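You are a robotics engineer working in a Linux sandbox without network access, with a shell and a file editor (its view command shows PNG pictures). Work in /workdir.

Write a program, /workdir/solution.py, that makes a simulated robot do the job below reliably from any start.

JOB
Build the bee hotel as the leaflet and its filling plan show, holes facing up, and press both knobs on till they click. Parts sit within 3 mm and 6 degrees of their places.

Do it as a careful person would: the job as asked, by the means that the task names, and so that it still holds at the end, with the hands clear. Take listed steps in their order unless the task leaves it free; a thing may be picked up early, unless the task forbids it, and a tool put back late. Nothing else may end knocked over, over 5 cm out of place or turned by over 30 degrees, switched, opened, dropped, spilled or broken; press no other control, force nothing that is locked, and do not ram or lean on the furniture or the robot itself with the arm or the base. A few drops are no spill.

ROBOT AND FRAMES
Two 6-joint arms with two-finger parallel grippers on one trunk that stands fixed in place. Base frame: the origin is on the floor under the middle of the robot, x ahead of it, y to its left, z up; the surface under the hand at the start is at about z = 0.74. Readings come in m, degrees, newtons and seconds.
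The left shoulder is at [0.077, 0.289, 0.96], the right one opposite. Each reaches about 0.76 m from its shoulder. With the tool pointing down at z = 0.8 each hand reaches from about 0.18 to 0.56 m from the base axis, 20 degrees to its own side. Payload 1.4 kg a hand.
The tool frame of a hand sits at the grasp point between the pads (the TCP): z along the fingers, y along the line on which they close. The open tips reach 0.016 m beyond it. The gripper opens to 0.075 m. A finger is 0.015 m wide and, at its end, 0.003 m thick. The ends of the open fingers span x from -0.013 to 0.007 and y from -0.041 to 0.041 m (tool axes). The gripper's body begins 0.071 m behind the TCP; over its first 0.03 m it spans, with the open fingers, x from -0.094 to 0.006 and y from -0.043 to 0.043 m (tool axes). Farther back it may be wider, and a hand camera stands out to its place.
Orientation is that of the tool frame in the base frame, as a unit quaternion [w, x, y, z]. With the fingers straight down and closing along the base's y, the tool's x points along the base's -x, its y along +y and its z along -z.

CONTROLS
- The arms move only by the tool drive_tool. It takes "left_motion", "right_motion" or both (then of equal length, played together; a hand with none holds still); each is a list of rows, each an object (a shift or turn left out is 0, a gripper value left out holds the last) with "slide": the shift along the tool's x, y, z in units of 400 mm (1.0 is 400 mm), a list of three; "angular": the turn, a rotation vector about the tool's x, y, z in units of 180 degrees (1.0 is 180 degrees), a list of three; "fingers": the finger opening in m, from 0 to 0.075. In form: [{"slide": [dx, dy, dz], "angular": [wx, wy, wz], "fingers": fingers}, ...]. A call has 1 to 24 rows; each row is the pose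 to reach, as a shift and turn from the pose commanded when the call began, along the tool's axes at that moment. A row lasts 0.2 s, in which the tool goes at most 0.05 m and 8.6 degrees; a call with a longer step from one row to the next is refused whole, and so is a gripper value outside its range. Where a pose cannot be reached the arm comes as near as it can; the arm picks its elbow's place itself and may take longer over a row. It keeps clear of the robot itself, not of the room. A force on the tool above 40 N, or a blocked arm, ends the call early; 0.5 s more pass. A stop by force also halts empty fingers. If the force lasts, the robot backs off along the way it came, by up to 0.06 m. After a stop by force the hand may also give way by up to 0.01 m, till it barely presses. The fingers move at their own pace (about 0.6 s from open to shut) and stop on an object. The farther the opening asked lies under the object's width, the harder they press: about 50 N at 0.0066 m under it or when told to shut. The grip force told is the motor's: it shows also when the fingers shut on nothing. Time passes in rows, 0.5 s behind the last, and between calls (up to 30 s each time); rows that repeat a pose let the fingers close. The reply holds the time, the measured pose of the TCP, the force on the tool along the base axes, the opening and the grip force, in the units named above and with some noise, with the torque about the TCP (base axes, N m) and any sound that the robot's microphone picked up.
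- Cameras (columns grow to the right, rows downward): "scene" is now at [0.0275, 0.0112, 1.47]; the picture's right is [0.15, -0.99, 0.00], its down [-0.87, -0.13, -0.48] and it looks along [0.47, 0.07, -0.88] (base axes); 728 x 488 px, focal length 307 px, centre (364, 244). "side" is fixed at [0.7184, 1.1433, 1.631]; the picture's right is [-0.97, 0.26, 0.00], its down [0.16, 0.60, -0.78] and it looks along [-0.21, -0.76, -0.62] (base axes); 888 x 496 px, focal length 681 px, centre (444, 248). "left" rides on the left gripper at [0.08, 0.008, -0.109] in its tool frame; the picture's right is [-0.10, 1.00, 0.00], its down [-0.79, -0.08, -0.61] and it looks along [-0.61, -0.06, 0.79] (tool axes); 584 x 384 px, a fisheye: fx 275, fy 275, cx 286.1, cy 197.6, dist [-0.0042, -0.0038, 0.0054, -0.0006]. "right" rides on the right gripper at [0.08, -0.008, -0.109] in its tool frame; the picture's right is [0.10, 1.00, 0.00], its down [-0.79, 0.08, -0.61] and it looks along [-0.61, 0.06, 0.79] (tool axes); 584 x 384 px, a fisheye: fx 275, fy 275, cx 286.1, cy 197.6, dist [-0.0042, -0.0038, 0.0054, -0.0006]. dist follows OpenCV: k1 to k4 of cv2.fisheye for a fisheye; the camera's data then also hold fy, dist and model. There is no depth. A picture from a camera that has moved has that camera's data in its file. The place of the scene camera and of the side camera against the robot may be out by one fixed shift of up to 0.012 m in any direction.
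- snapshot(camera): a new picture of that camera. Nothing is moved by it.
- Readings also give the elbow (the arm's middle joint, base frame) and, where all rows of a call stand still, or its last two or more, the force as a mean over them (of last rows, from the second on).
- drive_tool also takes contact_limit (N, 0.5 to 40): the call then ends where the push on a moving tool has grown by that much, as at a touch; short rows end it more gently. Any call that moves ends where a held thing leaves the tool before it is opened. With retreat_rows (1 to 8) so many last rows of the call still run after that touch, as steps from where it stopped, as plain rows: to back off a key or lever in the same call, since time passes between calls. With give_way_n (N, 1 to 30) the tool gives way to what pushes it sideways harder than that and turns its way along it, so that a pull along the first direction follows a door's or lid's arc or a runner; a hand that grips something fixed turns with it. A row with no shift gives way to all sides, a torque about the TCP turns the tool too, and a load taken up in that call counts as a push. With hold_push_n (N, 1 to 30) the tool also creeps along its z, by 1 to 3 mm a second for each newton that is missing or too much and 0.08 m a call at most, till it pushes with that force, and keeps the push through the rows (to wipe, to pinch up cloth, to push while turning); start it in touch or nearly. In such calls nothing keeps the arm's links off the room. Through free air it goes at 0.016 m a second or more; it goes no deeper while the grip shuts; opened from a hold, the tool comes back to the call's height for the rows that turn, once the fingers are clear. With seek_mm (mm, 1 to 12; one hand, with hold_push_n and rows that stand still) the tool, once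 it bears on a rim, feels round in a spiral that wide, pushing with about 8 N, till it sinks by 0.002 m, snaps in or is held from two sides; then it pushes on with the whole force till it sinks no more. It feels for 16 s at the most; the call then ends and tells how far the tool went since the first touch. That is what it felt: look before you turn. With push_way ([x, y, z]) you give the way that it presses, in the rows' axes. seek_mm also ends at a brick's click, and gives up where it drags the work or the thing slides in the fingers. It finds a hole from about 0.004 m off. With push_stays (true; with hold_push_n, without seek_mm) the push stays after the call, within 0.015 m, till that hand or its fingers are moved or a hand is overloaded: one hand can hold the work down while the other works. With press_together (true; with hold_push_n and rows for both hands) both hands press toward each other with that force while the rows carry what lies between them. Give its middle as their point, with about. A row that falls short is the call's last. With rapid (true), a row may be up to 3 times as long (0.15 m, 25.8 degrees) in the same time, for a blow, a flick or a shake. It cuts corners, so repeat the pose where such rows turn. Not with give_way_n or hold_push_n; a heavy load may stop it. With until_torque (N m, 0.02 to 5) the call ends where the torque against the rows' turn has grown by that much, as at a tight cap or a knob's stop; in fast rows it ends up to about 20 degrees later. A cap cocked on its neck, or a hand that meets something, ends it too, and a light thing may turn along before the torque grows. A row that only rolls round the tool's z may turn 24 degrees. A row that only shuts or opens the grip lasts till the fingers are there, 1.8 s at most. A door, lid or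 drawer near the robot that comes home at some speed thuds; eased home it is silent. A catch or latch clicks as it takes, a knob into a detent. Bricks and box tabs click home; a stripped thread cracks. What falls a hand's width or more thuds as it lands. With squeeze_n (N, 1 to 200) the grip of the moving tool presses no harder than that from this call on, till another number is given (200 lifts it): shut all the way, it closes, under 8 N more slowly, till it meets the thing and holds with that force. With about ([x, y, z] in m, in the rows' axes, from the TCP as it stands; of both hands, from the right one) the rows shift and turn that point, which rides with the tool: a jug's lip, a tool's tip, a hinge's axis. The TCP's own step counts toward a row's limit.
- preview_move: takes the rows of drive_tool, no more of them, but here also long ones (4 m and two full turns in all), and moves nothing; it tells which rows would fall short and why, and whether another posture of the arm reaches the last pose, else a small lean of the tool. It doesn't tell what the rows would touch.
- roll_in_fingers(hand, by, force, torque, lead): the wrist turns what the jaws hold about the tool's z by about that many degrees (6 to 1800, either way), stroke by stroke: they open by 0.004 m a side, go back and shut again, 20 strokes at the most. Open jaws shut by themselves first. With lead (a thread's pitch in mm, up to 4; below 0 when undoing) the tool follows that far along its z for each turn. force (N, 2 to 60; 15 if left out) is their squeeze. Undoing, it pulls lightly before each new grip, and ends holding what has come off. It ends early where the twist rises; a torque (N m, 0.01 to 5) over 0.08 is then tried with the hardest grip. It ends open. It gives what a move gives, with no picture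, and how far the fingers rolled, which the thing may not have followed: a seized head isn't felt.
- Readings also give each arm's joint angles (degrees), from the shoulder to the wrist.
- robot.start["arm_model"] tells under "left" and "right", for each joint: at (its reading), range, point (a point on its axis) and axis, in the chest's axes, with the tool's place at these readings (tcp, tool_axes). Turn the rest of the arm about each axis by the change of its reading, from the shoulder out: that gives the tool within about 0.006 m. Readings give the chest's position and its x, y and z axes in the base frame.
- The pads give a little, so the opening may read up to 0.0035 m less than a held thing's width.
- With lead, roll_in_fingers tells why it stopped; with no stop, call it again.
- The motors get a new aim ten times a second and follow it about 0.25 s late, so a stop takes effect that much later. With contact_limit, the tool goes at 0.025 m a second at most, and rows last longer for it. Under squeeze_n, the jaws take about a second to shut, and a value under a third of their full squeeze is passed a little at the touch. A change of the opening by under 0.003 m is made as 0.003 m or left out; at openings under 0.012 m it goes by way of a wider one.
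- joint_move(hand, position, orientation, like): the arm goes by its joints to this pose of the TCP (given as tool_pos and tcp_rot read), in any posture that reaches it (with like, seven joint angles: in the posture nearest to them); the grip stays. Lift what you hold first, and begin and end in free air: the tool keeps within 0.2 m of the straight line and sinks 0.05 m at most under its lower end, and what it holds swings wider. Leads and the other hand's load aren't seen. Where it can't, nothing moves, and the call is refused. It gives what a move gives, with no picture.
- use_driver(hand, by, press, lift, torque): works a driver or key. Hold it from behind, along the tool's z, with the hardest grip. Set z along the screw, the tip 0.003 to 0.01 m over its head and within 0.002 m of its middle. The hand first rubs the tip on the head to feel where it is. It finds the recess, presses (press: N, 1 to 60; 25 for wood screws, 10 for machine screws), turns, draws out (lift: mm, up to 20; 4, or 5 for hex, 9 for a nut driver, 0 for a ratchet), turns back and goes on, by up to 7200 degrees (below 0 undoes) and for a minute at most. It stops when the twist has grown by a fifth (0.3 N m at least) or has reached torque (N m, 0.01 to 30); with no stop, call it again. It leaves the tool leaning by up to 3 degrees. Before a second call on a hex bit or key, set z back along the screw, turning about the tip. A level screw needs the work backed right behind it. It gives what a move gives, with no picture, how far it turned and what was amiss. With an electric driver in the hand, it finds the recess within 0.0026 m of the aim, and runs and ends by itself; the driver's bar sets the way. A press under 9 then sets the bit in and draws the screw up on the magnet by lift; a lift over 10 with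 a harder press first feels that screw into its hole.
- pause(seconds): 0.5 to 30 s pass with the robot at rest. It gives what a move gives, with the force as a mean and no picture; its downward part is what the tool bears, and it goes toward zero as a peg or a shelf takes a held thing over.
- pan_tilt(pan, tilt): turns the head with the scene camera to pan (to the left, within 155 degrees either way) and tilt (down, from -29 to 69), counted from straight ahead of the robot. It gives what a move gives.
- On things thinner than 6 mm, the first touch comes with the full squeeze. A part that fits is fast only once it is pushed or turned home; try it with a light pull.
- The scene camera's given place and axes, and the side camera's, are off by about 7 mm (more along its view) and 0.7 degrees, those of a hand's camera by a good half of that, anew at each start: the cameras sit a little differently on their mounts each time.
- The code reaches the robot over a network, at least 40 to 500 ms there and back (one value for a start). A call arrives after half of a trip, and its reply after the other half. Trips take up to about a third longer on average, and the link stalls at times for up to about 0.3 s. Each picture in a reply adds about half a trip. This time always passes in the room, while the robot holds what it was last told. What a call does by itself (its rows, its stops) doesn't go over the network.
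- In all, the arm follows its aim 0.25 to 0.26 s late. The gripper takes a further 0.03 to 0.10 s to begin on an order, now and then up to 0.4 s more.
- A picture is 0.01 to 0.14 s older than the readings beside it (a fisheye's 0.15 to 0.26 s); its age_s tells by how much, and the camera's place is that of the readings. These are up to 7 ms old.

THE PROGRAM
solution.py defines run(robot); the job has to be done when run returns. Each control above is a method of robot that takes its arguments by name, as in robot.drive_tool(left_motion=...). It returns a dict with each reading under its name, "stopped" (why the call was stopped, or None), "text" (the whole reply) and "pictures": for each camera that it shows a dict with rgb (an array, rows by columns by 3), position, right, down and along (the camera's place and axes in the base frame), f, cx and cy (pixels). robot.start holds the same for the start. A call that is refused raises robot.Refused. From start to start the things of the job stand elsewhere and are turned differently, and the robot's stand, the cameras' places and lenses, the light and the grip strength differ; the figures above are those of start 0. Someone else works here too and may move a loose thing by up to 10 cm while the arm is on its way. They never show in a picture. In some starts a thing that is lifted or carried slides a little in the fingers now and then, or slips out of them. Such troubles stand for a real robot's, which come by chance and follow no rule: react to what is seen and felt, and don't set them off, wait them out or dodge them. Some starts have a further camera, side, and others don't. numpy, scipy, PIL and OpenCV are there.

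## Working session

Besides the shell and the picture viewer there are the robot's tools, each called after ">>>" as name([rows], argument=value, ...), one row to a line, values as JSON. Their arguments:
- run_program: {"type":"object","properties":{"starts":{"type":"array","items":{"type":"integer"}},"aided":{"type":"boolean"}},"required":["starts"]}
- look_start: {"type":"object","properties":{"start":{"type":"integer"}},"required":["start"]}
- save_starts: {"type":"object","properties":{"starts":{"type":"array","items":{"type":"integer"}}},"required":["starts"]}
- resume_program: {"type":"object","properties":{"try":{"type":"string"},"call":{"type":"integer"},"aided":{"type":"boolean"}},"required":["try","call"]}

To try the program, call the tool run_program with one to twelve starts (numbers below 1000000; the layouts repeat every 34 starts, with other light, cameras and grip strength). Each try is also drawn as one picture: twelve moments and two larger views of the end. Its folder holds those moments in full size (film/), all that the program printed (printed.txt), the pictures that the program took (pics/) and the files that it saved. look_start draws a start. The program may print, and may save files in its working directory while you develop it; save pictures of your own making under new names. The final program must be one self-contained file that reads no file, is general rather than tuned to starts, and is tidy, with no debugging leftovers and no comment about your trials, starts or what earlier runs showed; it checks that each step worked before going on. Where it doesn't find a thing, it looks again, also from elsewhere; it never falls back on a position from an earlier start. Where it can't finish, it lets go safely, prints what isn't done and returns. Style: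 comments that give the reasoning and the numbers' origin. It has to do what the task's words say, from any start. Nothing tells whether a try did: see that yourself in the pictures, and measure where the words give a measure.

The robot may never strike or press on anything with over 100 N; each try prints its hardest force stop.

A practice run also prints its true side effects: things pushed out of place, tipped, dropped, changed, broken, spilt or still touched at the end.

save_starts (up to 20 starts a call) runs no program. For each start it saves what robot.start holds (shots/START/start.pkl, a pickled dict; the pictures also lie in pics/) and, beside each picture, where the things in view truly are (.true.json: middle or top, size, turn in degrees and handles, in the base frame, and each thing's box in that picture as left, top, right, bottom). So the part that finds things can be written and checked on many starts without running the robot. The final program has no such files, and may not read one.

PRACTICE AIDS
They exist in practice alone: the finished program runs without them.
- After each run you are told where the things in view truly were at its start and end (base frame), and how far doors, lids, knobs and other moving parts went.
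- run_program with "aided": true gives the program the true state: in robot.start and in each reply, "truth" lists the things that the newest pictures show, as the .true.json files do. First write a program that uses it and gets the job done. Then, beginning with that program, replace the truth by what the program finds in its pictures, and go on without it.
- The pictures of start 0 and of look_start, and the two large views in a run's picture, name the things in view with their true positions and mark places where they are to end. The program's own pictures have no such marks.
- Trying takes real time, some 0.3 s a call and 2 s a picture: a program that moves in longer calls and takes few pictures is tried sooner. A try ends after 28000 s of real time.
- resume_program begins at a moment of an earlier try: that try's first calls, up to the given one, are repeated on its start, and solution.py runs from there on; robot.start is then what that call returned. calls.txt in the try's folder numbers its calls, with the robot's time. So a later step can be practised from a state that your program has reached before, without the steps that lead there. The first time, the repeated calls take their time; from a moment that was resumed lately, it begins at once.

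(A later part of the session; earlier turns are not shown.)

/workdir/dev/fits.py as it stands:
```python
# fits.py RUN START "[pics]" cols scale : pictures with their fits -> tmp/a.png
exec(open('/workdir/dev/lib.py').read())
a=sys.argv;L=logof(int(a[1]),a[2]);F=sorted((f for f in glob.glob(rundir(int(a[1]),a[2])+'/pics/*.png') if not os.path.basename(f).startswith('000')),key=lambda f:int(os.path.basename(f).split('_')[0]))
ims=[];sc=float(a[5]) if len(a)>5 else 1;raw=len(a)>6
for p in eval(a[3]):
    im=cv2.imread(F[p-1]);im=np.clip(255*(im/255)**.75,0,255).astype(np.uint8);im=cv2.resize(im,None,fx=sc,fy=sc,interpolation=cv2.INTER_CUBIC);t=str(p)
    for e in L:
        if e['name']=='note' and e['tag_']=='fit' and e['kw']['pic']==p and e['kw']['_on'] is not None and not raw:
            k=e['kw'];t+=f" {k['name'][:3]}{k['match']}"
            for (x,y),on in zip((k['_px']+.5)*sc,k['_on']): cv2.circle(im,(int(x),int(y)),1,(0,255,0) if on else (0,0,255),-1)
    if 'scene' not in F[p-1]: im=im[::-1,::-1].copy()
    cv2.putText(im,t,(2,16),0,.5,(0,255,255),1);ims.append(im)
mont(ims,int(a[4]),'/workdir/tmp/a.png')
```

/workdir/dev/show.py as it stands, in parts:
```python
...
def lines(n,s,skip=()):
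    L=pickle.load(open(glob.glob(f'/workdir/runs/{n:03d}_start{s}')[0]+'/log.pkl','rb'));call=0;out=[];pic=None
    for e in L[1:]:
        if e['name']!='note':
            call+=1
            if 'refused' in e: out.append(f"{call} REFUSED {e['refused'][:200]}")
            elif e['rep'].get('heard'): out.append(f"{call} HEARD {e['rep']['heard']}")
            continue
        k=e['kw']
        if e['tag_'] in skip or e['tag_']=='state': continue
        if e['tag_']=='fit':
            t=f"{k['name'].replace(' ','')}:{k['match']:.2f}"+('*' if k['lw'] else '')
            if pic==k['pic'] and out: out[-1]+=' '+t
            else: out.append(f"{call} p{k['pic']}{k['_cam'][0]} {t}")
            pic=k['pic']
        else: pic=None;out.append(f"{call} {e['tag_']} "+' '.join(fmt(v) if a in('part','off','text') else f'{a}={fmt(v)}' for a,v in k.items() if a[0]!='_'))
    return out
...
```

>>> run_program(starts=[46,47,48,49,50,51,52,53,54,55,56,57], aided=true)

```text
start 46: the program crashed; ended at 327 s after 96 calls; force stops 0; side effects: bh long0 is still touched; picture: runs/013_start46/film.png
truly, at the start (base frame, m): long divider middle [0.232, -0.237, 0.776], turned -86.0 degrees; short divider middle [0.318, -0.231, 0.776], turned -86.0 degrees; long divider middle [0.275, -0.234, 0.776], turned -86.0 degrees; short divider middle [0.361, -0.229, 0.776], turned -86.0 degrees; drilled block middle [0.583, -0.419, 0.782], turned 26.0 degrees; clay block middle [0.499, 0.218, 0.782], turned 61.0 degrees; drilled block middle [0.292, -0.462, 0.782], turned -2.0 degrees; reed bundle middle [0.59, -0.199, 0.782], turned -53.0 degrees; drilled log middle [0.363, -0.484, 0.783], turned 123.0 degrees; reed bundle middle [0.586, -0.311, 0.782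], turned 96.0 degrees; drilled log middle [0.529, 0.329, 0.783], turned 102.0 degrees; reed bundle middle [0.416, -0.364, 0.782], turned -141.0 degrees; drilled block middle [0.687, 0.408, 0.782], turned -39.0 degrees; bird guard middle [0.317, 0.287, 0.754], turned -99.0 degrees; red knob middle [0.52, 0.434, 0.751], turned 156.0 degrees; red knob middle [0.576, 0.239, 0.751], turned -148.0 degrees
truly, at the end (base frame, m): long divider middle [0.437, 0.002, 0.846], turned -90.0 degrees; short divider middle [0.317, -0.232, 0.776], turned -86.0 degrees; long divider middle [0.38, 0.0, 0.778], turned 90.0 degrees; short divider middle [0.36, -0.229, 0.776], turned -86.0 degrees; drilled block middle [0.583, -0.419, 0.782], turned 26.0 degrees; clay block middle [0.499, 0.218, 0.782], turned 61.0 degrees; drilled block middle [0.292, -0.462, 0.782], turned -2.0 degrees; reed bundle middle [0.59, -0.199, 0.782], turned -53.0 degrees; drilled log middle [0.363, -0.484, 0.783], turned 123.0 degrees; reed bundle middle [0.586, -0.311, 0.782], turned 96.0 degrees; drilled log middle [0.529, 0.329, 0.783], turned 102.0 degrees; reed bundle middle [0.416, -0.364, 0.782], turned -141.0 degrees; drilled block middle [0.687, 0.408, 0.782], turned -39.0 degrees; bird guard middle [0.317, 0.287, 0.754], turned -99.0 degrees; red knob middle [0.52, 0.434, 0.751], turned 156.0 degrees; red knob middle [0.576, 0.239, 0.751], turned -148.0 degrees
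long 1 does not go in
Traceback (most recent call last):
  File "solution.py", line 1486, in build
    self.deliver(arm, part, seat)
    ~~~~~~~~~~~~^^^^^^^^^^^^^^^^^
  File "solution.py", line 1428, in deliver
    raise Setback(f"{part} does not go in")
<run_path>.Setback: long 1 does not go in

During handling of the above exception, another exception occurred:

Traceback (most recent call last):
  File "solution.py", line 1536, in run
    try: _run(rec)
         ~~~~^^^^^
  File "solution.py", line 1496, in run
    Builder(robot).build()
    ~~~~~~~~~~~~~~~~~~~~^^
  File "solution.py", line 1490, in build
    self.recover(arm)
    ~~~~~~~~~~~~^^^^^
  File "solution.py", line 1458, in recover
    raise StopIteration
StopIteration

start 47: the program crashed; ended at 1348 s after 431 calls; force stops 0; side effects: bh knob1 is still touched; picture: runs/013_start47/film.png
truly, at the start (base frame, m): long divider middle [0.191, -0.205, 0.776], turned -100.0 degrees; short divider middle [0.276, -0.22, 0.776], turned -100.0 degrees; long divider middle [0.234, -0.212, 0.776], turned -100.0 degrees; short divider middle [0.318, -0.228, 0.776], turned -100.0 degrees; drilled block middle [0.4, -0.151, 0.782], turned -1.0 degrees; clay block middle [0.603, 0.304, 0.782], turned 98.0 degrees; drilled block middle [0.49, -0.368, 0.782], turned 42.0 degrees; reed bundle middle [0.527, -0.292, 0.782], turned 90.0 degrees; drilled log middle [0.401, -0.294, 0.783], turned -16.0 degrees; reed bundle middle [0.355, -0.412, 0.782], turned -156.0 degrees; drilled log middle [0.544, 0.439, 0.783], turned -176.0 degrees; reed bundle middle [0.524, -0.206, 0.782], turned 34.0 degrees; drilled block middle [0.43, 0.595, 0.782], turned 7.0 degrees; bird guard middle [0.317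, 0.302, 0.754], turned -89.0 degrees; red knob middle [0.243, 0.503, 0.751], turned -116.0 degrees; red knob middle [0.388, 0.472, 0.751], turned 132.0 degrees
truly, at the end (base frame, m): long divider middle [0.191, -0.204, 0.776], turned -100.0 degrees; short divider middle [0.361, 0.079, 0.778], turned 178.0 degrees; long divider middle [0.331, 0.05, 0.778], turned -90.0 degrees; short divider middle [0.361, 0.021, 0.778], turned 179.0 degrees; drilled block middle [0.302, -0.009, 0.79], turned 90.0 degrees; clay block middle [0.301, 0.052, 0.79], turned 0.0 degrees; drilled block middle [0.418, -0.009, 0.79], turned 89.0 degrees; reed bundle middle [0.359, -0.008, 0.79], turned 122.0 degrees; drilled log middle [0.359, 0.049, 0.79], turned 23.0 degrees; reed bundle middle [0.416, 0.05, 0.79], turned -13.0 degrees; drilled log middle [0.417, 0.109, 0.791], turned -141.0 degrees; reed bundle middle [0.36, 0.107, 0.79], turned 73.0 degrees; drilled block middle [0.301, 0.109, 0.79], turned 0.0 degrees; bird guard middle [0.359, 0.049, 0.859], turned -90.0 degrees; red knob middle [0.36, 0.156, 0.869], turned 71.0 degrees; red knob middle [0.36, -0.056, 0.869], turned 48.0 degrees
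the left arm's move was cut short
the left arm's move was cut short
the left arm's move was cut short
the left arm's move was cut short
knob 2 is not seen in the fingers
Traceback (most recent call last):
  File "solution.py", line 1486, in build
    self.deliver(arm, part, seat)
    ~~~~~~~~~~~~^^^^^^^^^^^^^^^^^
  File "solution.py", line 1439, in deliver
    self.sight_held(arm, part)
    ~~~~~~~~~~~~~~~^^^^^^^^^^^
  File "solution.py", line 1370, in sight_held
    raise Setback(f"{part} is not seen in the fingers")
<run_path>.Setback: knob 2 is not seen in the fingers

During handling of the above exception, another exception occurred:

Traceback (most recent call last):
  File "solution.py", line 1536, in run
    try: _run(rec)
         ~~~~^^^^^
  File "solution.py", line 1496, in run
    Builder(robot).build()
    ~~~~~~~~~~~~~~~~~~~~^^
  File "solution.py", line 1490, in build
    self.recover(arm)
    ~~~~~~~~~~~~^^^^^
  File "solution.py", line 1458, in recover
    raise StopIteration
StopIteration

start 48: the program crashed; ended at 914 s after 335 calls; force stops 0; side effects: bh reeds7 is still touched; picture: runs/013_start48/film.png
truly, at the start (base frame, m): long divider middle [0.294, -0.431, 0.776], turned -78.0 degrees; short divider middle [0.378, -0.414, 0.776], turned -78.0 degrees; long divider middle [0.336, -0.422, 0.776], turned -78.0 degrees; short divider middle [0.42, -0.405, 0.776], turned -78.0 degrees; drilled block middle [0.408, -0.541, 0.782], turned 140.0 degrees; clay block middle [0.532, 0.079, 0.782], turned -111.0 degrees; drilled block middle [0.625, -0.584, 0.782], turned 22.0 degrees; reed bundle middle [0.574, -0.393, 0.782], turned -65.0 degrees; drilled log middle [0.321, -0.089, 0.783], turned 100.0 degrees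; reed bundle middle [0.531, -0.282, 0.782], turned -58.0 degrees; drilled log middle [0.632, 0.227, 0.783], turned -101.0 degrees; reed bundle middle [0.614, -0.303, 0.782], turned -76.0 degrees; drilled block middle [0.556, 0.259, 0.782], turned 96.0 degrees; bird guard middle [0.375, 0.186, 0.754], turned 77.0 degrees; red knob middle [0.373, 0.392, 0.751], turned -30.0 degrees; red knob middle [0.542, 0.16, 0.751], turned 154.0 degrees
truly, at the end (base frame, m): long divider middle [0.43, -0.099, 0.778], turned 90.0 degrees; short divider middle [0.369, -0.364, 0.776], turned -76.0 degrees; long divider middle [0.336, -0.42, 0.776], turned -79.0 degrees; short divider middle [0.46, -0.128, 0.778], turned 0.0 degrees; drilled block middle [0.515, -0.157, 0.79], turned -180.0 degrees; clay block middle [0.401, -0.086, 0.79], turned -179.0 degrees; drilled block middle [0.402, -0.157, 0.79], turned 90.0 degrees; reed bundle middle [0.574, -0.393, 0.782], turned -65.0 degrees; drilled log middle [0.458, -0.099, 0.79], turned 91.0 degrees; reed bundle middle [0.531, -0.282, 0.782], turned -58.0 degrees; drilled log middle [0.515, -0.041, 0.791], turned -137.0 degrees; reed bundle middle [0.521, -0.097, 0.875], turned 12.0 degrees; drilled block middle [0.401, -0.041, 0.79], turned 90.0 degrees; bird guard middle [0.375, 0.186, 0.754], turned 77.0 degrees; red knob middle [0.373, 0.392, 0.751], turned -30.0 degrees; red knob middle [0.542, 0.16, 0.751], turned 154.0 degrees
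the right arm's move was cut short
long 2 is not where it was
long 2 is not where it was
long 2 is not where it was
short 1 is not where it was
short 1 is not where it was
short 1 is not where it was
short 1 is not where it was
the right arm's move was cut short
block 2 is not where it was
the house is not where it was
Traceback (most recent call last):
  File "solution.py", line 1486, in build
    self.deliver(arm, part, seat)
    ~~~~~~~~~~~~^^^^^^^^^^^^^^^^^
  File "solution.py", line 1402, in deliver
    self.sight_held(arm, part)
    ~~~~~~~~~~~~~~~^^^^^^^^^^^
  File "solution.py", line 1372, in sight_held
    raise Setback("the house is not where it was")
<run_path>.Setback: the house is not where it was

During handling of the above exception, another exception occurred:

Traceback (most recent call last):
  File "solution.py", line 1536, in run
    try: _run(rec)
         ~~~~^^^^^
  File "solution.py", line 1496, in run
    Builder(robot).build()
    ~~~~~~~~~~~~~~~~~~~~^^
  File "solution.py", line 1490, in build
    self.recover(arm)
    ~~~~~~~~~~~~^^^^^
  File "solution.py", line 1458, in recover
    raise StopIteration
StopIteration

start 49: the program crashed; ended at 760 s after 246 calls; force stops 0; side effects: bh block8 is still touched; picture: runs/013_start49/film.png
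truly, at the start (base frame, m): long divider middle [0.237, -0.351, 0.776], turned -89.0 degrees; short divider middle [0.323, -0.349, 0.776], turned -89.0 degrees; long divider middle [0.28, -0.35, 0.776], turned -89.0 degrees; short divider middle [0.366, -0.348, 0.776], turned -89.0 degrees; drilled block middle [0.447, -0.395, 0.782], turned 33.0 degrees; clay block middle [0.456, 0.384, 0.782], turned -10.0 degrees; drilled block middle [0.342, -0.485, 0.782], turned -26.0 degrees; reed bundle middle [0.551, -0.498, 0.782], turned -125.0 degrees; drilled log middle [0.476, -0.284, 0.783], turned -155.0 degrees; reed bundle middle [0.439, -0.503, 0.782], turned 51.0 degrees; drilled log middle [0.503, 0.48, 0.783], turned 9.0 degrees; reed bundle middle [0.235, -0.22, 0.782], turned -106.0 degrees; drilled block middle [0.564, 0.384, 0.782], turned 50.0 degrees; bird guard middle [0.45, 0.212, 0.754], turned -86.0 degrees; red knob middle [0.311, 0.45, 0.751], turned 84.0 degrees; red knob middle [0.578, 0.183, 0.751], turned 72.0 degrees
truly, at the end (base frame, m): long divider middle [0.439, -0.05, 0.778], turned 90.0 degrees; short divider middle [0.409, -0.02, 0.778], turned 0.0 degrees; long divider middle [0.381, -0.049, 0.778], turned -90.0 degrees; short divider middle [0.409, -0.078, 0.778], turned 0.0 degrees; drilled block middle [0.353, 0.008, 0.79], turned 180.0 degrees; clay block middle [0.352, -0.048, 0.79], turned -180.0 degrees; drilled block middle [0.352, -0.109, 0.79], turned 90.0 degrees; reed bundle middle [0.551, -0.498, 0.782], turned -125.0 degrees; drilled log middle [0.476, -0.284, 0.783], turned -155.0 degrees; reed bundle middle [0.439, -0.503, 0.782], turned 51.0 degrees; drilled log middle [0.503, 0.48, 0.783], turned 9.0 degrees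; reed bundle middle [0.235, -0.22, 0.782], turned -106.0 degrees; drilled block middle [0.467, -0.107, 0.855], turned -90.0 degrees; bird guard middle [0.45, 0.212, 0.754], turned -86.0 degrees; red knob middle [0.311, 0.45, 0.751], turned 84.0 degrees; red knob middle [0.578, 0.183, 0.751], turned 72.0 degrees
block 1 is not where it was
block 1 does not go in
Traceback (most recent call last):
  File "solution.py", line 1486, in build
    self.deliver(arm, part, seat)
    ~~~~~~~~~~~~^^^^^^^^^^^^^^^^^
  File "solution.py", line 1428, in deliver
    raise Setback(f"{part} does not go in")
<run_path>.Setback: block 1 does not go in

During handling of the above exception, another exception occurred:

Traceback (most recent call last):
  File "solution.py", line 1536, in run
    try: _run(rec)
         ~~~~^^^^^
  File "solution.py", line 1496, in run
    Builder(robot).build()
    ~~~~~~~~~~~~~~~~~~~~^^
  File "solution.py", line 1490, in build
    self.recover(arm)
    ~~~~~~~~~~~~^^^^^
  File "solution.py", line 1458, in recover
    raise StopIteration
StopIteration

start 50: the program crashed; ended at 457 s after 150 calls; force stops 0; side effects: bh short0 is still touched; picture: runs/013_start50/film.png
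truly, at the start (base frame, m): long divider middle [0.306, -0.29, 0.776], turned -90.0 degrees; short divider middle [0.392, -0.29, 0.776], turned -90.0 degrees; long divider middle [0.349, -0.29, 0.776], turned -90.0 degrees; short divider middle [0.435, -0.29, 0.776], turned -90.0 degrees; drilled block middle [0.622, -0.444, 0.782], turned -38.0 degrees; clay block middle [0.553, 0.167, 0.782], turned -176.0 degrees; drilled block middle [0.402, -0.427, 0.782], turned -66.0 degrees; reed bundle middle [0.614, -0.36, 0.782], turned -151.0 degrees; drilled log middle [0.428, -0.157, 0.783], turned 75.0 degrees; reed bundle middle [0.503, -0.221, 0.782], turned 16.0 degrees; drilled log middle [0.517, 0.361, 0.783], turned -175.0 degrees; reed bundle middle [0.623, -0.24, 0.782], turned -134.0 degrees; drilled block middle [0.632, 0.31, 0.782], turned -115.0 degrees; bird guard middle [0.353, 0.31, 0.754], turned -86.0 degrees; red knob middle [0.56, 0.439, 0.751], turned -99.0 degrees; red knob middle [0.418, 0.514, 0.751], turned 160.0 degrees
truly, at the end (base frame, m): long divider middle [0.489, 0.0, 0.778], turned -90.0 degrees; short divider middle [0.46, 0.03, 0.84], turned 180.0 degrees; long divider middle [0.431, 0.0, 0.778], turned -90.0 degrees; short divider middle [0.46, -0.029, 0.778], turned 180.0 degrees; drilled block middle [0.622, -0.444, 0.782], turned -38.0 degrees; clay block middle [0.553, 0.167, 0.782], turned -176.0 degrees; drilled block middle [0.402, -0.427, 0.782], turned -66.0 degrees; reed bundle middle [0.614, -0.36, 0.782], turned -151.0 degrees; drilled log middle [0.428, -0.157, 0.783], turned 75.0 degrees; reed bundle middle [0.503, -0.221, 0.782], turned 16.0 degrees; drilled log middle [0.517, 0.361, 0.783], turned -175.0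 degrees; reed bundle middle [0.623, -0.24, 0.782], turned -134.0 degrees; drilled block middle [0.632, 0.31, 0.782], turned -115.0 degrees; bird guard middle [0.353, 0.31, 0.754], turned -86.0 degrees; red knob middle [0.56, 0.439, 0.751], turned -99.0 degrees; red knob middle [0.418, 0.514, 0.751], turned 160.0 degrees
short 1 does not go in
Traceback (most recent call last):
  File "solution.py", line 1486, in build
    self.deliver(arm, part, seat)
    ~~~~~~~~~~~~^^^^^^^^^^^^^^^^^
  File "solution.py", line 1428, in deliver
    raise Setback(f"{part} does not go in")
<run_path>.Setback: short 1 does not go in

During handling of the above exception, another exception occurred:

Traceback (most recent call last):
  File "solution.py", line 1536, in run
    try: _run(rec)
         ~~~~^^^^^
  File "solution.py", line 1496, in run
    Builder(robot).build()
    ~~~~~~~~~~~~~~~~~~~~^^
  File "solution.py", line 1490, in build
    self.recover(arm)
    ~~~~~~~~~~~~^^^^^
  File "solution.py", line 1458, in recover
    raise StopIteration
StopIteration

start 51: the program crashed; ended at 1204 s after 369 calls; force stops 0; side effects: bh knob1 is still touched; picture: runs/013_start51/film.png
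truly, at the start (base frame, m): long divider middle [0.262, -0.362, 0.776], turned -98.0 degrees; short divider middle [0.347, -0.374, 0.776], turned -98.0 degrees; long divider middle [0.304, -0.368, 0.776], turned -98.0 degrees; short divider middle [0.389, -0.38, 0.776], turned -98.0 degrees; drilled block middle [0.444, -0.508, 0.782], turned -112.0 degrees; clay block middle [0.53, 0.082, 0.782], turned 66.0 degrees; drilled block middle [0.488, -0.363, 0.782], turned -75.0 degrees; reed bundle middle [0.5, -0.441, 0.782], turned -91.0 degrees; drilled log middle [0.463, -0.279, 0.783], turned -81.0 degrees; reed bundle middle [0.545, -0.269, 0.782], turned -11.0 degrees; drilled log middle [0.514, 0.176, 0.783], turned 118.0 degrees; reed bundle middle [0.264, -0.542, 0.782], turned 168.0 degrees; drilled block middle [0.65, 0.243, 0.782], turned -28.0 degrees; bird guard middle [0.356, 0.197, 0.754], turned -102.0 degrees; red knob middle [0.585, 0.433, 0.751], turned -113.0 degrees; red knob middle [0.311, 0.465, 0.751], turned -40.0 degrees
truly, at the end (base frame, m): long divider middle [0.439, -0.099, 0.778], turned 90.0 degrees; short divider middle [0.409, -0.07, 0.778], turned 0.0 degrees; long divider middle [0.381, -0.099, 0.778], turned 90.0 degrees; short divider middle [0.41, -0.128, 0.778], turned 0.0 degrees; drilled block middle [0.468, -0.158, 0.79], turned -1.0 degrees; clay block middle [0.353, -0.098, 0.79], turned 0.0 degrees; drilled block middle [0.353, -0.042, 0.79], turned 90.0 degrees; reed bundle middle [0.411, -0.158, 0.79], turned 41.0 degrees; drilled log middle [0.409, -0.1, 0.79], turned -78.0 degrees; reed bundle middle [0.411, -0.042, 0.79], turned 122.0 degrees; drilled log middle [0.466, -0.041, 0.791], turned 38.0 degrees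; reed bundle middle [0.469, -0.1, 0.79], turned -34.0 degrees; drilled block middle [0.351, -0.157, 0.79], turned -89.0 degrees; bird guard middle [0.41, -0.101, 0.859], turned -90.0 degrees; red knob middle [0.585, 0.433, 0.751], turned -113.0 degrees; red knob middle [0.408, 0.006, 0.89], turned -55.0 degrees
knob 1 is not seen in the fingers
Traceback (most recent call last):
  File "solution.py", line 1486, in build
    self.deliver(arm, part, seat)
    ~~~~~~~~~~~~^^^^^^^^^^^^^^^^^
  File "solution.py", line 1402, in deliver
    self.sight_held(arm, part)
    ~~~~~~~~~~~~~~~^^^^^^^^^^^
  File "solution.py", line 1370, in sight_held
    raise Setback(f"{part} is not seen in the fingers")
<run_path>.Setback: knob 1 is not seen in the fingers

During handling of the above exception, another exception occurred:

Traceback (most recent call last):
  File "solution.py", line 1536, in run
    try: _run(rec)
         ~~~~^^^^^
  File "solution.py", line 1496, in run
    Builder(robot).build()
    ~~~~~~~~~~~~~~~~~~~~^^
  File "solution.py", line 1490, in build
    self.recover(arm)
    ~~~~~~~~~~~~^^^^^
  File "solution.py", line 1458, in recover
    raise StopIteration
StopIteration

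start 52: the program crashed; ended at 247 s after 70 calls; force stops 0; side effects: bh long0 is still touched; picture: runs/013_start52/film.png
truly, at the start (base frame, m): long divider middle [0.246, -0.347, 0.776], turned -92.0 degrees; short divider middle [0.332, -0.35, 0.776], turned -92.0 degrees; long divider middle [0.289, -0.348, 0.776], turned -92.0 degrees; short divider middle [0.375, -0.351, 0.776], turned -92.0 degrees; drilled block middle [0.443, -0.375, 0.782], turned -64.0 degrees; clay block middle [0.524, 0.208, 0.782], turned 52.0 degrees; drilled block middle [0.576, -0.217, 0.782], turned 10.0 degrees; reed bundle middle [0.571, -0.439, 0.782], turned -43.0 degrees; drilled log middle [0.446, -0.261, 0.783], turned 25.0 degrees; reed bundle middle [0.549, -0.335, 0.782], turned 93.0 degrees; drilled log middle [0.523, 0.465, 0.783], turned -20.0 degrees; reed bundle middle [0.491, -0.551, 0.782], turned 113.0 degrees; drilled block middle [0.688, 0.242, 0.782], turned -17.0 degrees; bird guard middle [0.35, 0.217, 0.754], turned -99.0 degrees; red knob middle [0.344, 0.493, 0.751], turned 29.0 degrees; red knob middle [0.545, 0.346, 0.751], turned 49.0 degrees
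truly, at the end (base frame, m): long divider middle [0.438, -0.044, 0.843], turned 90.0 degrees; short divider middle [0.332, -0.35, 0.776], turned -92.0 degrees; long divider middle [0.289, -0.348, 0.776], turned -92.0 degrees; short divider middle [0.375, -0.351, 0.776], turned -92.0 degrees; drilled block middle [0.443, -0.375, 0.782], turned -64.0 degrees; clay block middle [0.524, 0.208, 0.782], turned 52.0 degrees; drilled block middle [0.576, -0.217, 0.782], turned 10.0 degrees; reed bundle middle [0.571, -0.439, 0.782], turned -43.0 degrees; drilled log middle [0.446, -0.261, 0.783], turned 25.0 degrees; reed bundle middle [0.549, -0.335, 0.782], turned 93.0 degrees; drilled log middle [0.523, 0.465, 0.783], turned -20.0 degrees; reed bundle middle [0.491, -0.551, 0.782], turned 113.0 degrees; drilled block middle [0.688, 0.242, 0.782], turned -17.0 degrees; bird guard middle [0.35, 0.217, 0.754], turned -99.0 degrees; red knob middle [0.344, 0.493, 0.751], turned 29.0 degrees; red knob middle [0.545, 0.346, 0.751], turned 49.0 degrees
long 1 does not go in
Traceback (most recent call last):
  File "solution.py", line 1486, in build
    self.deliver(arm, part, seat)
    ~~~~~~~~~~~~^^^^^^^^^^^^^^^^^
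  File "solution.py", line 1428, in deliver
    raise Setback(f"{part} does not go in")
<run_path>.Setback: long 1 does not go in

During handling of the above exception, another exception occurred:

Traceback (most recent call last):
  File "solution.py", line 1536, in run
    try: _run(rec)
         ~~~~^^^^^
  File "solution.py", line 1496, in run
    Builder(robot).build()
    ~~~~~~~~~~~~~~~~~~~~^^
  File "solution.py", line 1490, in build
    self.recover(arm)
    ~~~~~~~~~~~~^^^^^
  File "solution.py", line 1458, in recover
    raise StopIteration
StopIteration

start 53: the program crashed; ended at 761 s after 256 calls; force stops 0; side effects: bh block8 is still touched; picture: runs/013_start53/film.png
truly, at the start (base frame, m): long divider middle [0.293, -0.367, 0.776], turned -82.0 degrees; short divider middle [0.378, -0.356, 0.776], turned -82.0 degrees; long divider middle [0.335, -0.362, 0.776], turned -82.0 degrees; short divider middle [0.421, -0.35, 0.776], turned -82.0 degrees; drilled block middle [0.309, -0.086, 0.782], turned 159.0 degrees; clay block middle [0.575, 0.156, 0.782], turned 22.0 degrees; drilled block middle [0.59, -0.317, 0.782], turned 80.0 degrees; reed bundle middle [0.354, -0.224, 0.782], turned -71.0 degrees; drilled log middle [0.514, -0.407, 0.783], turned -116.0 degrees; reed bundle middle [0.604, -0.445, 0.782], turned 57.0 degrees; drilled log middle [0.388, 0.396, 0.783], turned 71.0 degrees; reed bundle middle [0.511, -0.266, 0.782], turned -128.0 degrees; drilled block middle [0.688, 0.295, 0.782], turned -4.0 degrees; bird guard middle [0.396, 0.223, 0.754], turned -96.0 degrees; red knob middle [0.536, 0.383, 0.751], turned -5.0 degrees; red knob middle [0.365, 0.506, 0.751], turned 87.0 degrees
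truly, at the end (base frame, m): long divider middle [0.489, -0.05, 0.778], turned 90.0 degrees; short divider middle [0.461, -0.02, 0.778], turned 0.0 degrees; long divider middle [0.431, -0.049, 0.778], turned 90.0 degrees; short divider middle [0.46, -0.078, 0.778], turned -1.0 degrees; drilled block middle [0.517, -0.108, 0.79], turned 180.0 degrees; clay block middle [0.401, -0.048, 0.79], turned -90.0 degrees; drilled block middle [0.402, 0.009, 0.79], turned 180.0 degrees; reed bundle middle [0.354, -0.224, 0.782], turned -71.0 degrees; drilled log middle [0.514, -0.407, 0.783], turned -116.0 degrees; reed bundle middle [0.604, -0.445, 0.782], turned 57.0 degrees; drilled log middle [0.388, 0.396, 0.783], turned 71.0 degrees; reed bundle middle [0.511, -0.266, 0.782], turned -128.0 degrees; drilled block middle [0.4, -0.106, 0.857], turned 0.0 degrees; bird guard middle [0.396, 0.223, 0.754], turned -96.0 degrees; red knob middle [0.536, 0.383, 0.751], turned -5.0 degrees; red knob middle [0.365, 0.506, 0.751], turned 87.0 degrees
block 1 does not go in
Traceback (most recent call last):
  File "solution.py", line 1486, in build
    self.deliver(arm, part, seat)
    ~~~~~~~~~~~~^^^^^^^^^^^^^^^^^
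  File "solution.py", line 1428, in deliver
    raise Setback(f"{part} does not go in")
<run_path>.Setback: block 1 does not go in

During handling of the above exception, another exception occurred:

Traceback (most recent call last):
  File "solution.py", line 1536, in run
    try: _run(rec)
         ~~~~^^^^^
  File "solution.py", line 1496, in run
    Builder(robot).build()
    ~~~~~~~~~~~~~~~~~~~~^^
  File "solution.py", line 1490, in build
    self.recover(arm)
    ~~~~~~~~~~~~^^^^^
  File "solution.py", line 1458, in recover
    raise StopIteration
StopIteration

start 54: the program crashed; ended at 1141 s after 395 calls; force stops 0; side effects: bh knob0 is still touched; picture: runs/013_start54/film.png
truly, at the start (base frame, m): long divider middle [0.303, -0.25, 0.776], turned -102.0 degrees; short divider middle [0.387, -0.268, 0.776], turned -102.0 degrees; long divider middle [0.345, -0.259, 0.776], turned -102.0 degrees; short divider middle [0.429, -0.276, 0.776], turned -102.0 degrees; drilled block middle [0.551, -0.381, 0.782], turned -71.0 degrees; clay block middle [0.567, 0.22, 0.782], turned -22.0 degrees; drilled block middle [0.559, -0.229, 0.782], turned -100.0 degrees; reed bundle middle [0.528, -0.304, 0.782], turned -66.0 degrees; drilled log middle [0.402, -0.44, 0.783], turned -59.0 degrees; reed bundle middle [0.497, -0.516, 0.782], turned 27.0 degrees; drilled log middle [0.555, 0.392, 0.783], turned -177.0 degrees; reed bundle middle [0.551, -0.159, 0.782], turned -160.0 degrees; drilled block middle [0.595, 0.502, 0.782], turned -35.0 degrees; bird guard middle [0.421, 0.264, 0.754], turned -89.0 degrees; red knob middle [0.402, 0.455, 0.751], turned 95.0 degrees; red knob middle [0.287, 0.089, 0.751], turned -129.0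 degrees
truly, at the end (base frame, m): long divider middle [0.489, 0.0, 0.778], turned -90.0 degrees; short divider middle [0.46, 0.028, 0.778], turned 179.0 degrees; long divider middle [0.43, 0.001, 0.778], turned -90.0 degrees; short divider middle [0.46, -0.029, 0.778], turned 179.0 degrees; drilled block middle [0.402, 0.058, 0.79], turned 0.0 degrees; clay block middle [0.402, 0.001, 0.79], turned 0.0 degrees; drilled block middle [0.518, -0.059, 0.79], turned -91.0 degrees; reed bundle middle [0.517, -0.002, 0.79], turned 52.0 degrees; drilled log middle [0.459, -0.001, 0.79], turned 5.0 degrees; reed bundle middle [0.461, -0.057, 0.79], turned 166.0 degrees; drilled log middle [0.516, 0.059, 0.79], turned 86.0 degrees; reed bundle middle [0.459, 0.058, 0.79], turned -173.0 degrees; drilled block middle [0.402, -0.057, 0.79], turned 180.0 degrees; bird guard middle [0.459, 0.0, 0.859], turned -90.0 degrees; red knob middle [0.46, 0.106, 0.869], turned 75.0 degrees; red knob middle [0.46, -0.106, 0.869], turned -166.0 degrees
knob 2 is not seen in the fingers
Traceback (most recent call last):
  File "solution.py", line 1486, in build
    self.deliver(arm, part, seat)
    ~~~~~~~~~~~~^^^^^^^^^^^^^^^^^
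  File "solution.py", line 1439, in deliver
    self.sight_held(arm, part)
    ~~~~~~~~~~~~~~~^^^^^^^^^^^
  File "solution.py", line 1370, in sight_held
    raise Setback(f"{part} is not seen in the fingers")
<run_path>.Setback: knob 2 is not seen in the fingers

During handling of the above exception, another exception occurred:

Traceback (most recent call last):
  File "solution.py", line 1536, in run
    try: _run(rec)
         ~~~~^^^^^
  File "solution.py", line 1496, in run
    Builder(robot).build()
    ~~~~~~~~~~~~~~~~~~~~^^
  File "solution.py", line 1490, in build
    self.recover(arm)
    ~~~~~~~~~~~~^^^^^
  File "solution.py", line 1458, in recover
    raise StopIteration
StopIteration

start 55: the program crashed; ended at 1230 s after 428 calls; force stops 0; side effects: bh knob1 is still touched; picture: runs/013_start55/film.png
truly, at the start (base frame, m): long divider middle [0.293, -0.405, 0.776], turned -89.0 degrees; short divider middle [0.379, -0.404, 0.776], turned -89.0 degrees; long divider middle [0.336, -0.405, 0.776], turned -89.0 degrees; short divider middle [0.422, -0.404, 0.776], turned -89.0 degrees; drilled block middle [0.38, -0.543, 0.782], turned -169.0 degrees; clay block middle [0.512, 0.078, 0.782], turned -58.0 degrees; drilled block middle [0.265, -0.241, 0.782], turned -174.0 degrees; reed bundle middle [0.53, -0.531, 0.782], turned 32.0 degrees; drilled log middle [0.459, -0.268, 0.783], turned -45.0 degrees; reed bundle middle [0.567, -0.399, 0.782], turned 159.0 degrees; drilled log middle [0.51, 0.333, 0.783], turned 19.0 degrees; reed bundle middle [0.558, -0.269, 0.782], turned 18.0 degrees; drilled block middle [0.508, 0.241, 0.782], turned -148.0 degrees; bird guard middle [0.35, 0.157, 0.754], turned -93.0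 degrees; red knob middle [0.566, 0.176, 0.751], turned 149.0 degrees; red knob middle [0.382, 0.323, 0.751], turned 13.0 degrees
truly, at the end (base frame, m): long divider middle [0.439, -0.1, 0.778], turned 90.0 degrees; short divider middle [0.409, -0.071, 0.778], turned -1.0 degrees; long divider middle [0.381, -0.099, 0.778], turned 90.0 degrees; short divider middle [0.41, -0.127, 0.778], turned 0.0 degrees; drilled block middle [0.352, -0.159, 0.79], turned 0.0 degrees; clay block middle [0.353, -0.098, 0.79], turned -90.0 degrees; drilled block middle [0.468, -0.158, 0.79], turned 180.0 degrees; reed bundle middle [0.469, -0.1, 0.79], turned 34.0 degrees; drilled log middle [0.41, -0.099, 0.79], turned -42.0 degrees; reed bundle middle [0.411, -0.157, 0.79], turned -179.0 degrees; drilled log middle [0.466, -0.041, 0.791], turned -46.0 degrees; reed bundle middle [0.411, -0.041, 0.79], turned 2.0 degrees; drilled block middle [0.352, -0.041, 0.79], turned 90.0 degrees; bird guard middle [0.409, -0.1, 0.859], turned -90.0 degrees; red knob middle [0.41, 0.006, 0.869], turned -153.0 degrees; red knob middle [0.41, -0.206, 0.869], turned 16.0 degrees
the left arm's move was cut short
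Traceback (most recent call last):
  File "solution.py", line 1486, in build
    self.deliver(arm, part, seat)
    ~~~~~~~~~~~~^^^^^^^^^^^^^^^^^
  File "solution.py", line 1434, in deliver
    arm.press(push)
    ~~~~~~~~~^^^^^^
  File "solution.py", line 1058, in press
    self.send([self.goal + self.lead(self.goal, push) for push in (*pushes, push, push)])
    ~~~~~~~~~^^^^^^^^^^^^^^^^^^^^^^^^^^^^^^^^^^^^^^^^^^^^^^^^^^^^^^^^^^^^^^^^^^^^^^^^^^^^
  File "solution.py", line 1073, in send
    raise Setback(f"the {self.hand} arm's move was cut short")
<run_path>.Setback: the left arm's move was cut short

During handling of the above exception, another exception occurred:

Traceback (most recent call last):
  File "solution.py", line 1536, in run
    try: _run(rec)
         ~~~~^^^^^
  File "solution.py", line 1496, in run
    Builder(robot).build()
    ~~~~~~~~~~~~~~~~~~~~^^
  File "solution.py", line 1490, in build
    self.recover(arm)
    ~~~~~~~~~~~~^^^^^
  File "solution.py", line 1458, in recover
    raise StopIteration
StopIteration

start 56: the program crashed; ended at 1129 s after 389 calls; force stops 0; side effects: bh knob1 is still touched; picture: runs/013_start56/film.png
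truly, at the start (base frame, m): long divider middle [0.229, -0.26, 0.776], turned -93.0 degrees; short divider middle [0.315, -0.265, 0.776], turned -93.0 degrees; long divider middle [0.272, -0.263, 0.776], turned -93.0 degrees; short divider middle [0.358, -0.268, 0.776], turned -93.0 degrees; drilled block middle [0.494, -0.149, 0.782], turned -174.0 degrees; clay block middle [0.19, 0.45, 0.782], turned -62.0 degrees; drilled block middle [0.306, -0.119, 0.782], turned -176.0 degrees; reed bundle middle [0.471, -0.364, 0.782], turned 87.0 degrees; drilled log middle [0.412, -0.121, 0.783], turned -102.0 degrees; reed bundle middle [0.39, -0.416, 0.782], turned 45.0 degrees; drilled log middle [0.554, 0.526, 0.783], turned 145.0 degrees; reed bundle middle [0.454, -0.231, 0.782], turned 173.0 degrees; drilled block middle [0.311, 0.497, 0.782], turned -19.0 degrees; bird guard middle [0.377, 0.3, 0.754], turned -163.0 degrees; red knob middle [0.391, 0.476, 0.751], turned -121.0 degrees; red knob middle [0.495, 0.452, 0.751], turned 44.0 degrees
truly, at the end (base frame, m): long divider middle [0.389, 0.05, 0.778], turned -90.0 degrees; short divider middle [0.359, 0.079, 0.778], turned 179.0 degrees; long divider middle [0.331, 0.051, 0.778], turned 90.0 degrees; short divider middle [0.36, 0.021, 0.778], turned 179.0 degrees; drilled block middle [0.303, 0.109, 0.79], turned -90.0 degrees; clay block middle [0.301, 0.052, 0.79], turned 180.0 degrees; drilled block middle [0.301, -0.006, 0.79], turned 180.0 degrees; reed bundle middle [0.361, -0.009, 0.79], turned -148.0 degrees; drilled log middle [0.36, 0.051, 0.79], turned -101.0 degrees; reed bundle middle [0.417, 0.05, 0.79], turned -178.0 degrees; drilled log middle [0.416, 0.107, 0.79], turned 142.0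 degrees; reed bundle middle [0.361, 0.108, 0.79], turned -161.0 degrees; drilled block middle [0.417, -0.008, 0.79], turned -91.0 degrees; bird guard middle [0.36, 0.049, 0.859], turned 90.0 degrees; red knob middle [0.391, 0.476, 0.751], turned -121.0 degrees; red knob middle [0.36, 0.156, 0.869], turned 132.0 degrees
guard is not where it was
knob 1 is not seen in the fingers
Traceback (most recent call last):
  File "solution.py", line 1486, in build
    self.deliver(arm, part, seat)
    ~~~~~~~~~~~~^^^^^^^^^^^^^^^^^
  File "solution.py", line 1439, in deliver
    self.sight_held(arm, part)
    ~~~~~~~~~~~~~~~^^^^^^^^^^^
  File "solution.py", line 1370, in sight_held
    raise Setback(f"{part} is not seen in the fingers")
<run_path>.Setback: knob 1 is not seen in the fingers

During handling of the above exception, another exception occurred:

Traceback (most recent call last):
  File "solution.py", line 1536, in run
    try: _run(rec)
         ~~~~^^^^^
  File "solution.py", line 1496, in run
    Builder(robot).build()
    ~~~~~~~~~~~~~~~~~~~~^^
  File "solution.py", line 1490, in build
    self.recover(arm)
    ~~~~~~~~~~~~^^^^^
  File "solution.py", line 1458, in recover
    raise StopIteration
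StopIteration

start 57: the program crashed; ended at 983 s after 329 calls; force stops 0; side effects: bh reeds7 is still touched; picture: runs/013_start57/film.png
truly, at the start (base frame, m): long divider middle [0.317, -0.386, 0.776], turned -97.0 degrees; short divider middle [0.403, -0.397, 0.776], turned -97.0 degrees; long divider middle [0.36, -0.391, 0.776], turned -97.0 degrees; short divider middle [0.445, -0.402, 0.776], turned -97.0 degrees; drilled block middle [0.51, -0.407, 0.782], turned -90.0 degrees; clay block middle [0.605, 0.205, 0.782], turned 11.0 degrees; drilled block middle [0.432, -0.258, 0.782], turned -99.0 degrees; reed bundle middle [0.543, -0.531, 0.782], turned 127.0 degrees; drilled log middle [0.316, -0.238, 0.783], turned 138.0 degrees; reed bundle middle [0.619, -0.441, 0.782], turned 20.0 degrees; drilled log middle [0.521, 0.32, 0.783], turned -4.0 degrees; reed bundle middle [0.442, -0.573, 0.782], turned -119.0 degrees; drilled block middle [0.729, 0.263, 0.782], turned 31.0 degrees; bird guard middle [0.368, 0.184, 0.754], turned -85.0 degrees; red knob middle [0.446, 0.365, 0.751], turned -92.0 degrees; red knob middle [0.697, 0.137, 0.751], turned 14.0 degrees
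truly, at the end (base frame, m): long divider middle [0.488, -0.1, 0.778], turned 90.0 degrees; short divider middle [0.46, -0.07, 0.778], turned 0.0 degrees; long divider middle [0.431, -0.099, 0.778], turned -90.0 degrees; short divider middle [0.46, -0.129, 0.778], turned 179.0 degrees; drilled block middle [0.402, -0.157, 0.79], turned -90.0 degrees; clay block middle [0.403, -0.098, 0.79], turned -90.0 degrees; drilled block middle [0.518, -0.159, 0.79], turned 179.0 degrees; reed bundle middle [0.517, -0.1, 0.79], turned -99.0 degrees; drilled log middle [0.458, -0.101, 0.79], turned 58.0 degrees; reed bundle middle [0.619, -0.441, 0.782], turned 20.0 degrees; drilled log middle [0.518, -0.042, 0.791], turned -110.0 degrees; reed bundle middle [0.46, -0.159, 0.791], turned 27.0 degrees; drilled block middle [0.403, -0.042, 0.79], turned -90.0 degrees; bird guard middle [0.368, 0.184, 0.754], turned -85.0 degrees; red knob middle [0.446, 0.365, 0.751], turned -92.0 degrees; red knob middle [0.697, 0.137, 0.751], turned 14.0 degrees
reeds 1 is not seen in the fingers
Traceback (most recent call last):
  File "solution.py", line 1486, in build
    self.deliver(arm, part, seat)
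    ~~~~~~~~~~~~^^^^^^^^^^^^^^^^^
  File "solution.py", line 1439, in deliver
    self.sight_held(arm, part)
    ~~~~~~~~~~~~~~~^^^^^^^^^^^
  File "solution.py", line 1370, in sight_held
    raise Setback(f"{part} is not seen in the fingers")
<run_path>.Setback: reeds 1 is not seen in the fingers

During handling of the above exception, another exception occurred:

Traceback (most recent call last):
  File "solution.py", line 1536, in run
    try: _run(rec)
         ~~~~^^^^^
  File "solution.py", line 1496, in run
    Builder(robot).build()
    ~~~~~~~~~~~~~~~~~~~~^^
  File "solution.py", line 1490, in build
    self.recover(arm)
    ~~~~~~~~~~~~^^^^^
  File "solution.py", line 1458, in recover
    raise StopIteration
StopIteration
```

```bash
cd /workdir
python3 dev/show.py 13 52 14 70 | cut -c1-120; echo; python3 dev/show.py 13 46 36 75 | cut -c1-120
```

```text
16 p3r right:0.91 house:0.89 log2:0.92
19 choose long 1 hand=1 pitch=5.0 take=13.7 leave=13.7
21 p5r rack:0.78 long1:0.87 block1:0.96 reeds2:0.91
23 p6r rack:0.78 long1:0.78
25 grip long 1 width=11.4 [-0.9 -1.7 1.1 0.4 0.1 0.3]
29 p7r long1:0.64 house:0.97
31 p8r long1:0.76* house:0.98
31 at long 1 [-6.3 -1.4 75.6 -13.3 3.0 0.2] force=[5.8 4.7 -0.5]
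34 at long 1 [-1.1 0.1 59.6 -0.4 -0.5 -0.7] force=[-6.3 -5.6 4.8]
34 wiggle n=1
36 at long 1 [1.1 -0.6 61.2 -0.2 -0.6 -0.2] force=[6.5 3.8 2.7]
36 wiggle n=2
38 at long 1 [3.4 -0.4 60.2 -0.2 -1.1 0.2] force=[4.9 3.0 1.6]
38 wiggle n=3
44 p9r long1:0.80 house:0.98
44 at long 1 [1.6 -2.2 71.4 -13.8 -2.3 -0.3] force=[5.6 2.9 -0.7]
47 at long 1 [3.1 -2.7 58.6 -1.0 -1.3 0.0] force=[-8.1 -6.6 3.8]
47 wiggle n=1
49 at long 1 [4.1 -3.4 60.2 -0.7 -1.1 -0.3] force=[5.2 3.7 2.3]
49 wiggle n=2
51 at long 1 [4.0 -3.3 60.3 -0.8 -1.2 -0.2] force=[6.2 3.9 1.0]
51 wiggle n=3
57 p10r long1:0.69 house:0.93
57 at long 1 [22.8 -30.8 64.5 7.2 -5.9 0.8] force=[-11.5 -7.1 -2.7]
61 at long 1 [3.7 -7.1 59.9 -1.4 -1.4 -0.1] force=[5.4 2.6 5.0]
61 wiggle n=1
63 at long 1 [3.9 -5.3 60.7 -1.3 -1.2 -0.2] force=[4.2 1.9 1.4]
63 wiggle n=2
65 at long 1 [2.9 -1.8 61.2 -0.3 -0.9 -0.5] force=[7.1 3.9 1.7]
65 wiggle n=3
69 SETBACK long 1 does not go in
70 EXC Traceback (most recent call last):
  File "solution.py", line 1486, in build
    self.deliver(arm, part, seat)
    ~~~~~~~~~~~~^^^^^^^^^^^^^^^^^
  File "solution.py", line 1428, in deliver
    raise Setback(f"{part} does not go in")
<run_path>.Setback: long 1 does not go in

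During handling of the above exception, another exception occurred:

Traceback (most recent call last):
  File "solution.py", line 1536, in run
    try: _run(rec)
         ~~~~^^^^^
  File "solution.py", line 1496, in run
    Builder(robot).build()
    ~~~~~~~~~~~~~~~~~~~~^^
  File "solution.py", line 1490, in build
    self.recover(arm)
    ~~~~~~~~~~~~^^^^^
  File "solution.py", line 1458, in recover
    raise StopIteration
StopIteration


37 at long 2 [0.3 0.7 48.7 0.2 0.3 0.1] force=[10.0 10.2 -1.1]
38 at long 2 [0.2 1.6 24.4 0.1 0.2 0.1] force=[-0.3 -0.9 1.5]
39 at long 2 [-0.7 2.2 -0.2 0.1 0.4 0.1] force=[-0.5 -1.4 1.4]
40 p9r long2:0.84 house:0.98
40 at long 2 [-0.6 0.6 0.5 0.0 0.3 -0.0] force=[-0.5 -1.4 1.4]
43 p10r house:0.93 long2:0.92
43 placed long 2 [-0.3 0.4 -0.2 0.1 -0.1 -0.1]
46 p11s knob2:1.00
46 choose long 1 hand=1 pitch=5.0 take=13.5 leave=8.0
49 p12r rack:0.77 long1:0.81
51 p13r rack:0.78 long1:0.89
53 grip long 1 width=11.2 [-0.8 0.3 -0.0 -0.1 -0.4 -0.2]
56 p14r long1:0.71 house:0.91
58 p15r long1:0.92 house:0.90
58 at long 1 [-3.7 -4.6 73.9 -14.0 2.5 0.2] force=[5.8 4.8 -0.4]
61 at long 1 [-0.2 0.2 56.0 -0.2 -0.6 -0.4] force=[-13.4 -10.4 1.8]
61 wiggle n=1
63 at long 1 [1.2 -0.8 57.8 -0.1 -0.6 -0.2] force=[4.5 5.3 0.9]
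63 wiggle n=2
65 at long 1 [3.9 -0.4 57.1 -0.4 -1.0 -0.0] force=[7.0 5.4 2.0]
65 wiggle n=3
71 p16r long1:0.86 house:0.89
71 at long 1 [2.2 -3.1 72.1 -13.7 -1.8 -0.3] force=[5.5 5.1 -0.5]
74 at long 1 [2.6 -0.3 54.5 -0.6 -1.3 0.0] force=[-12.3 -10.2 0.6]
74 wiggle n=1
```

```bash
cd /workdir && sed -i "s/if e\['tag_'\] in skip or e\['tag_'\]=='state': continue/if e['tag_'] in skip or e['tag_'] in ('state','EXC'): continue/" dev/show.py && python3 dev/fits.py 13 52 "[6,7,8,9]" 2 1.3; cp tmp/a.png tmp/b.png; python3 dev/fits.py 13 46 "[8,14,15,16]" 2 1.3
```

```text
(no output)
```

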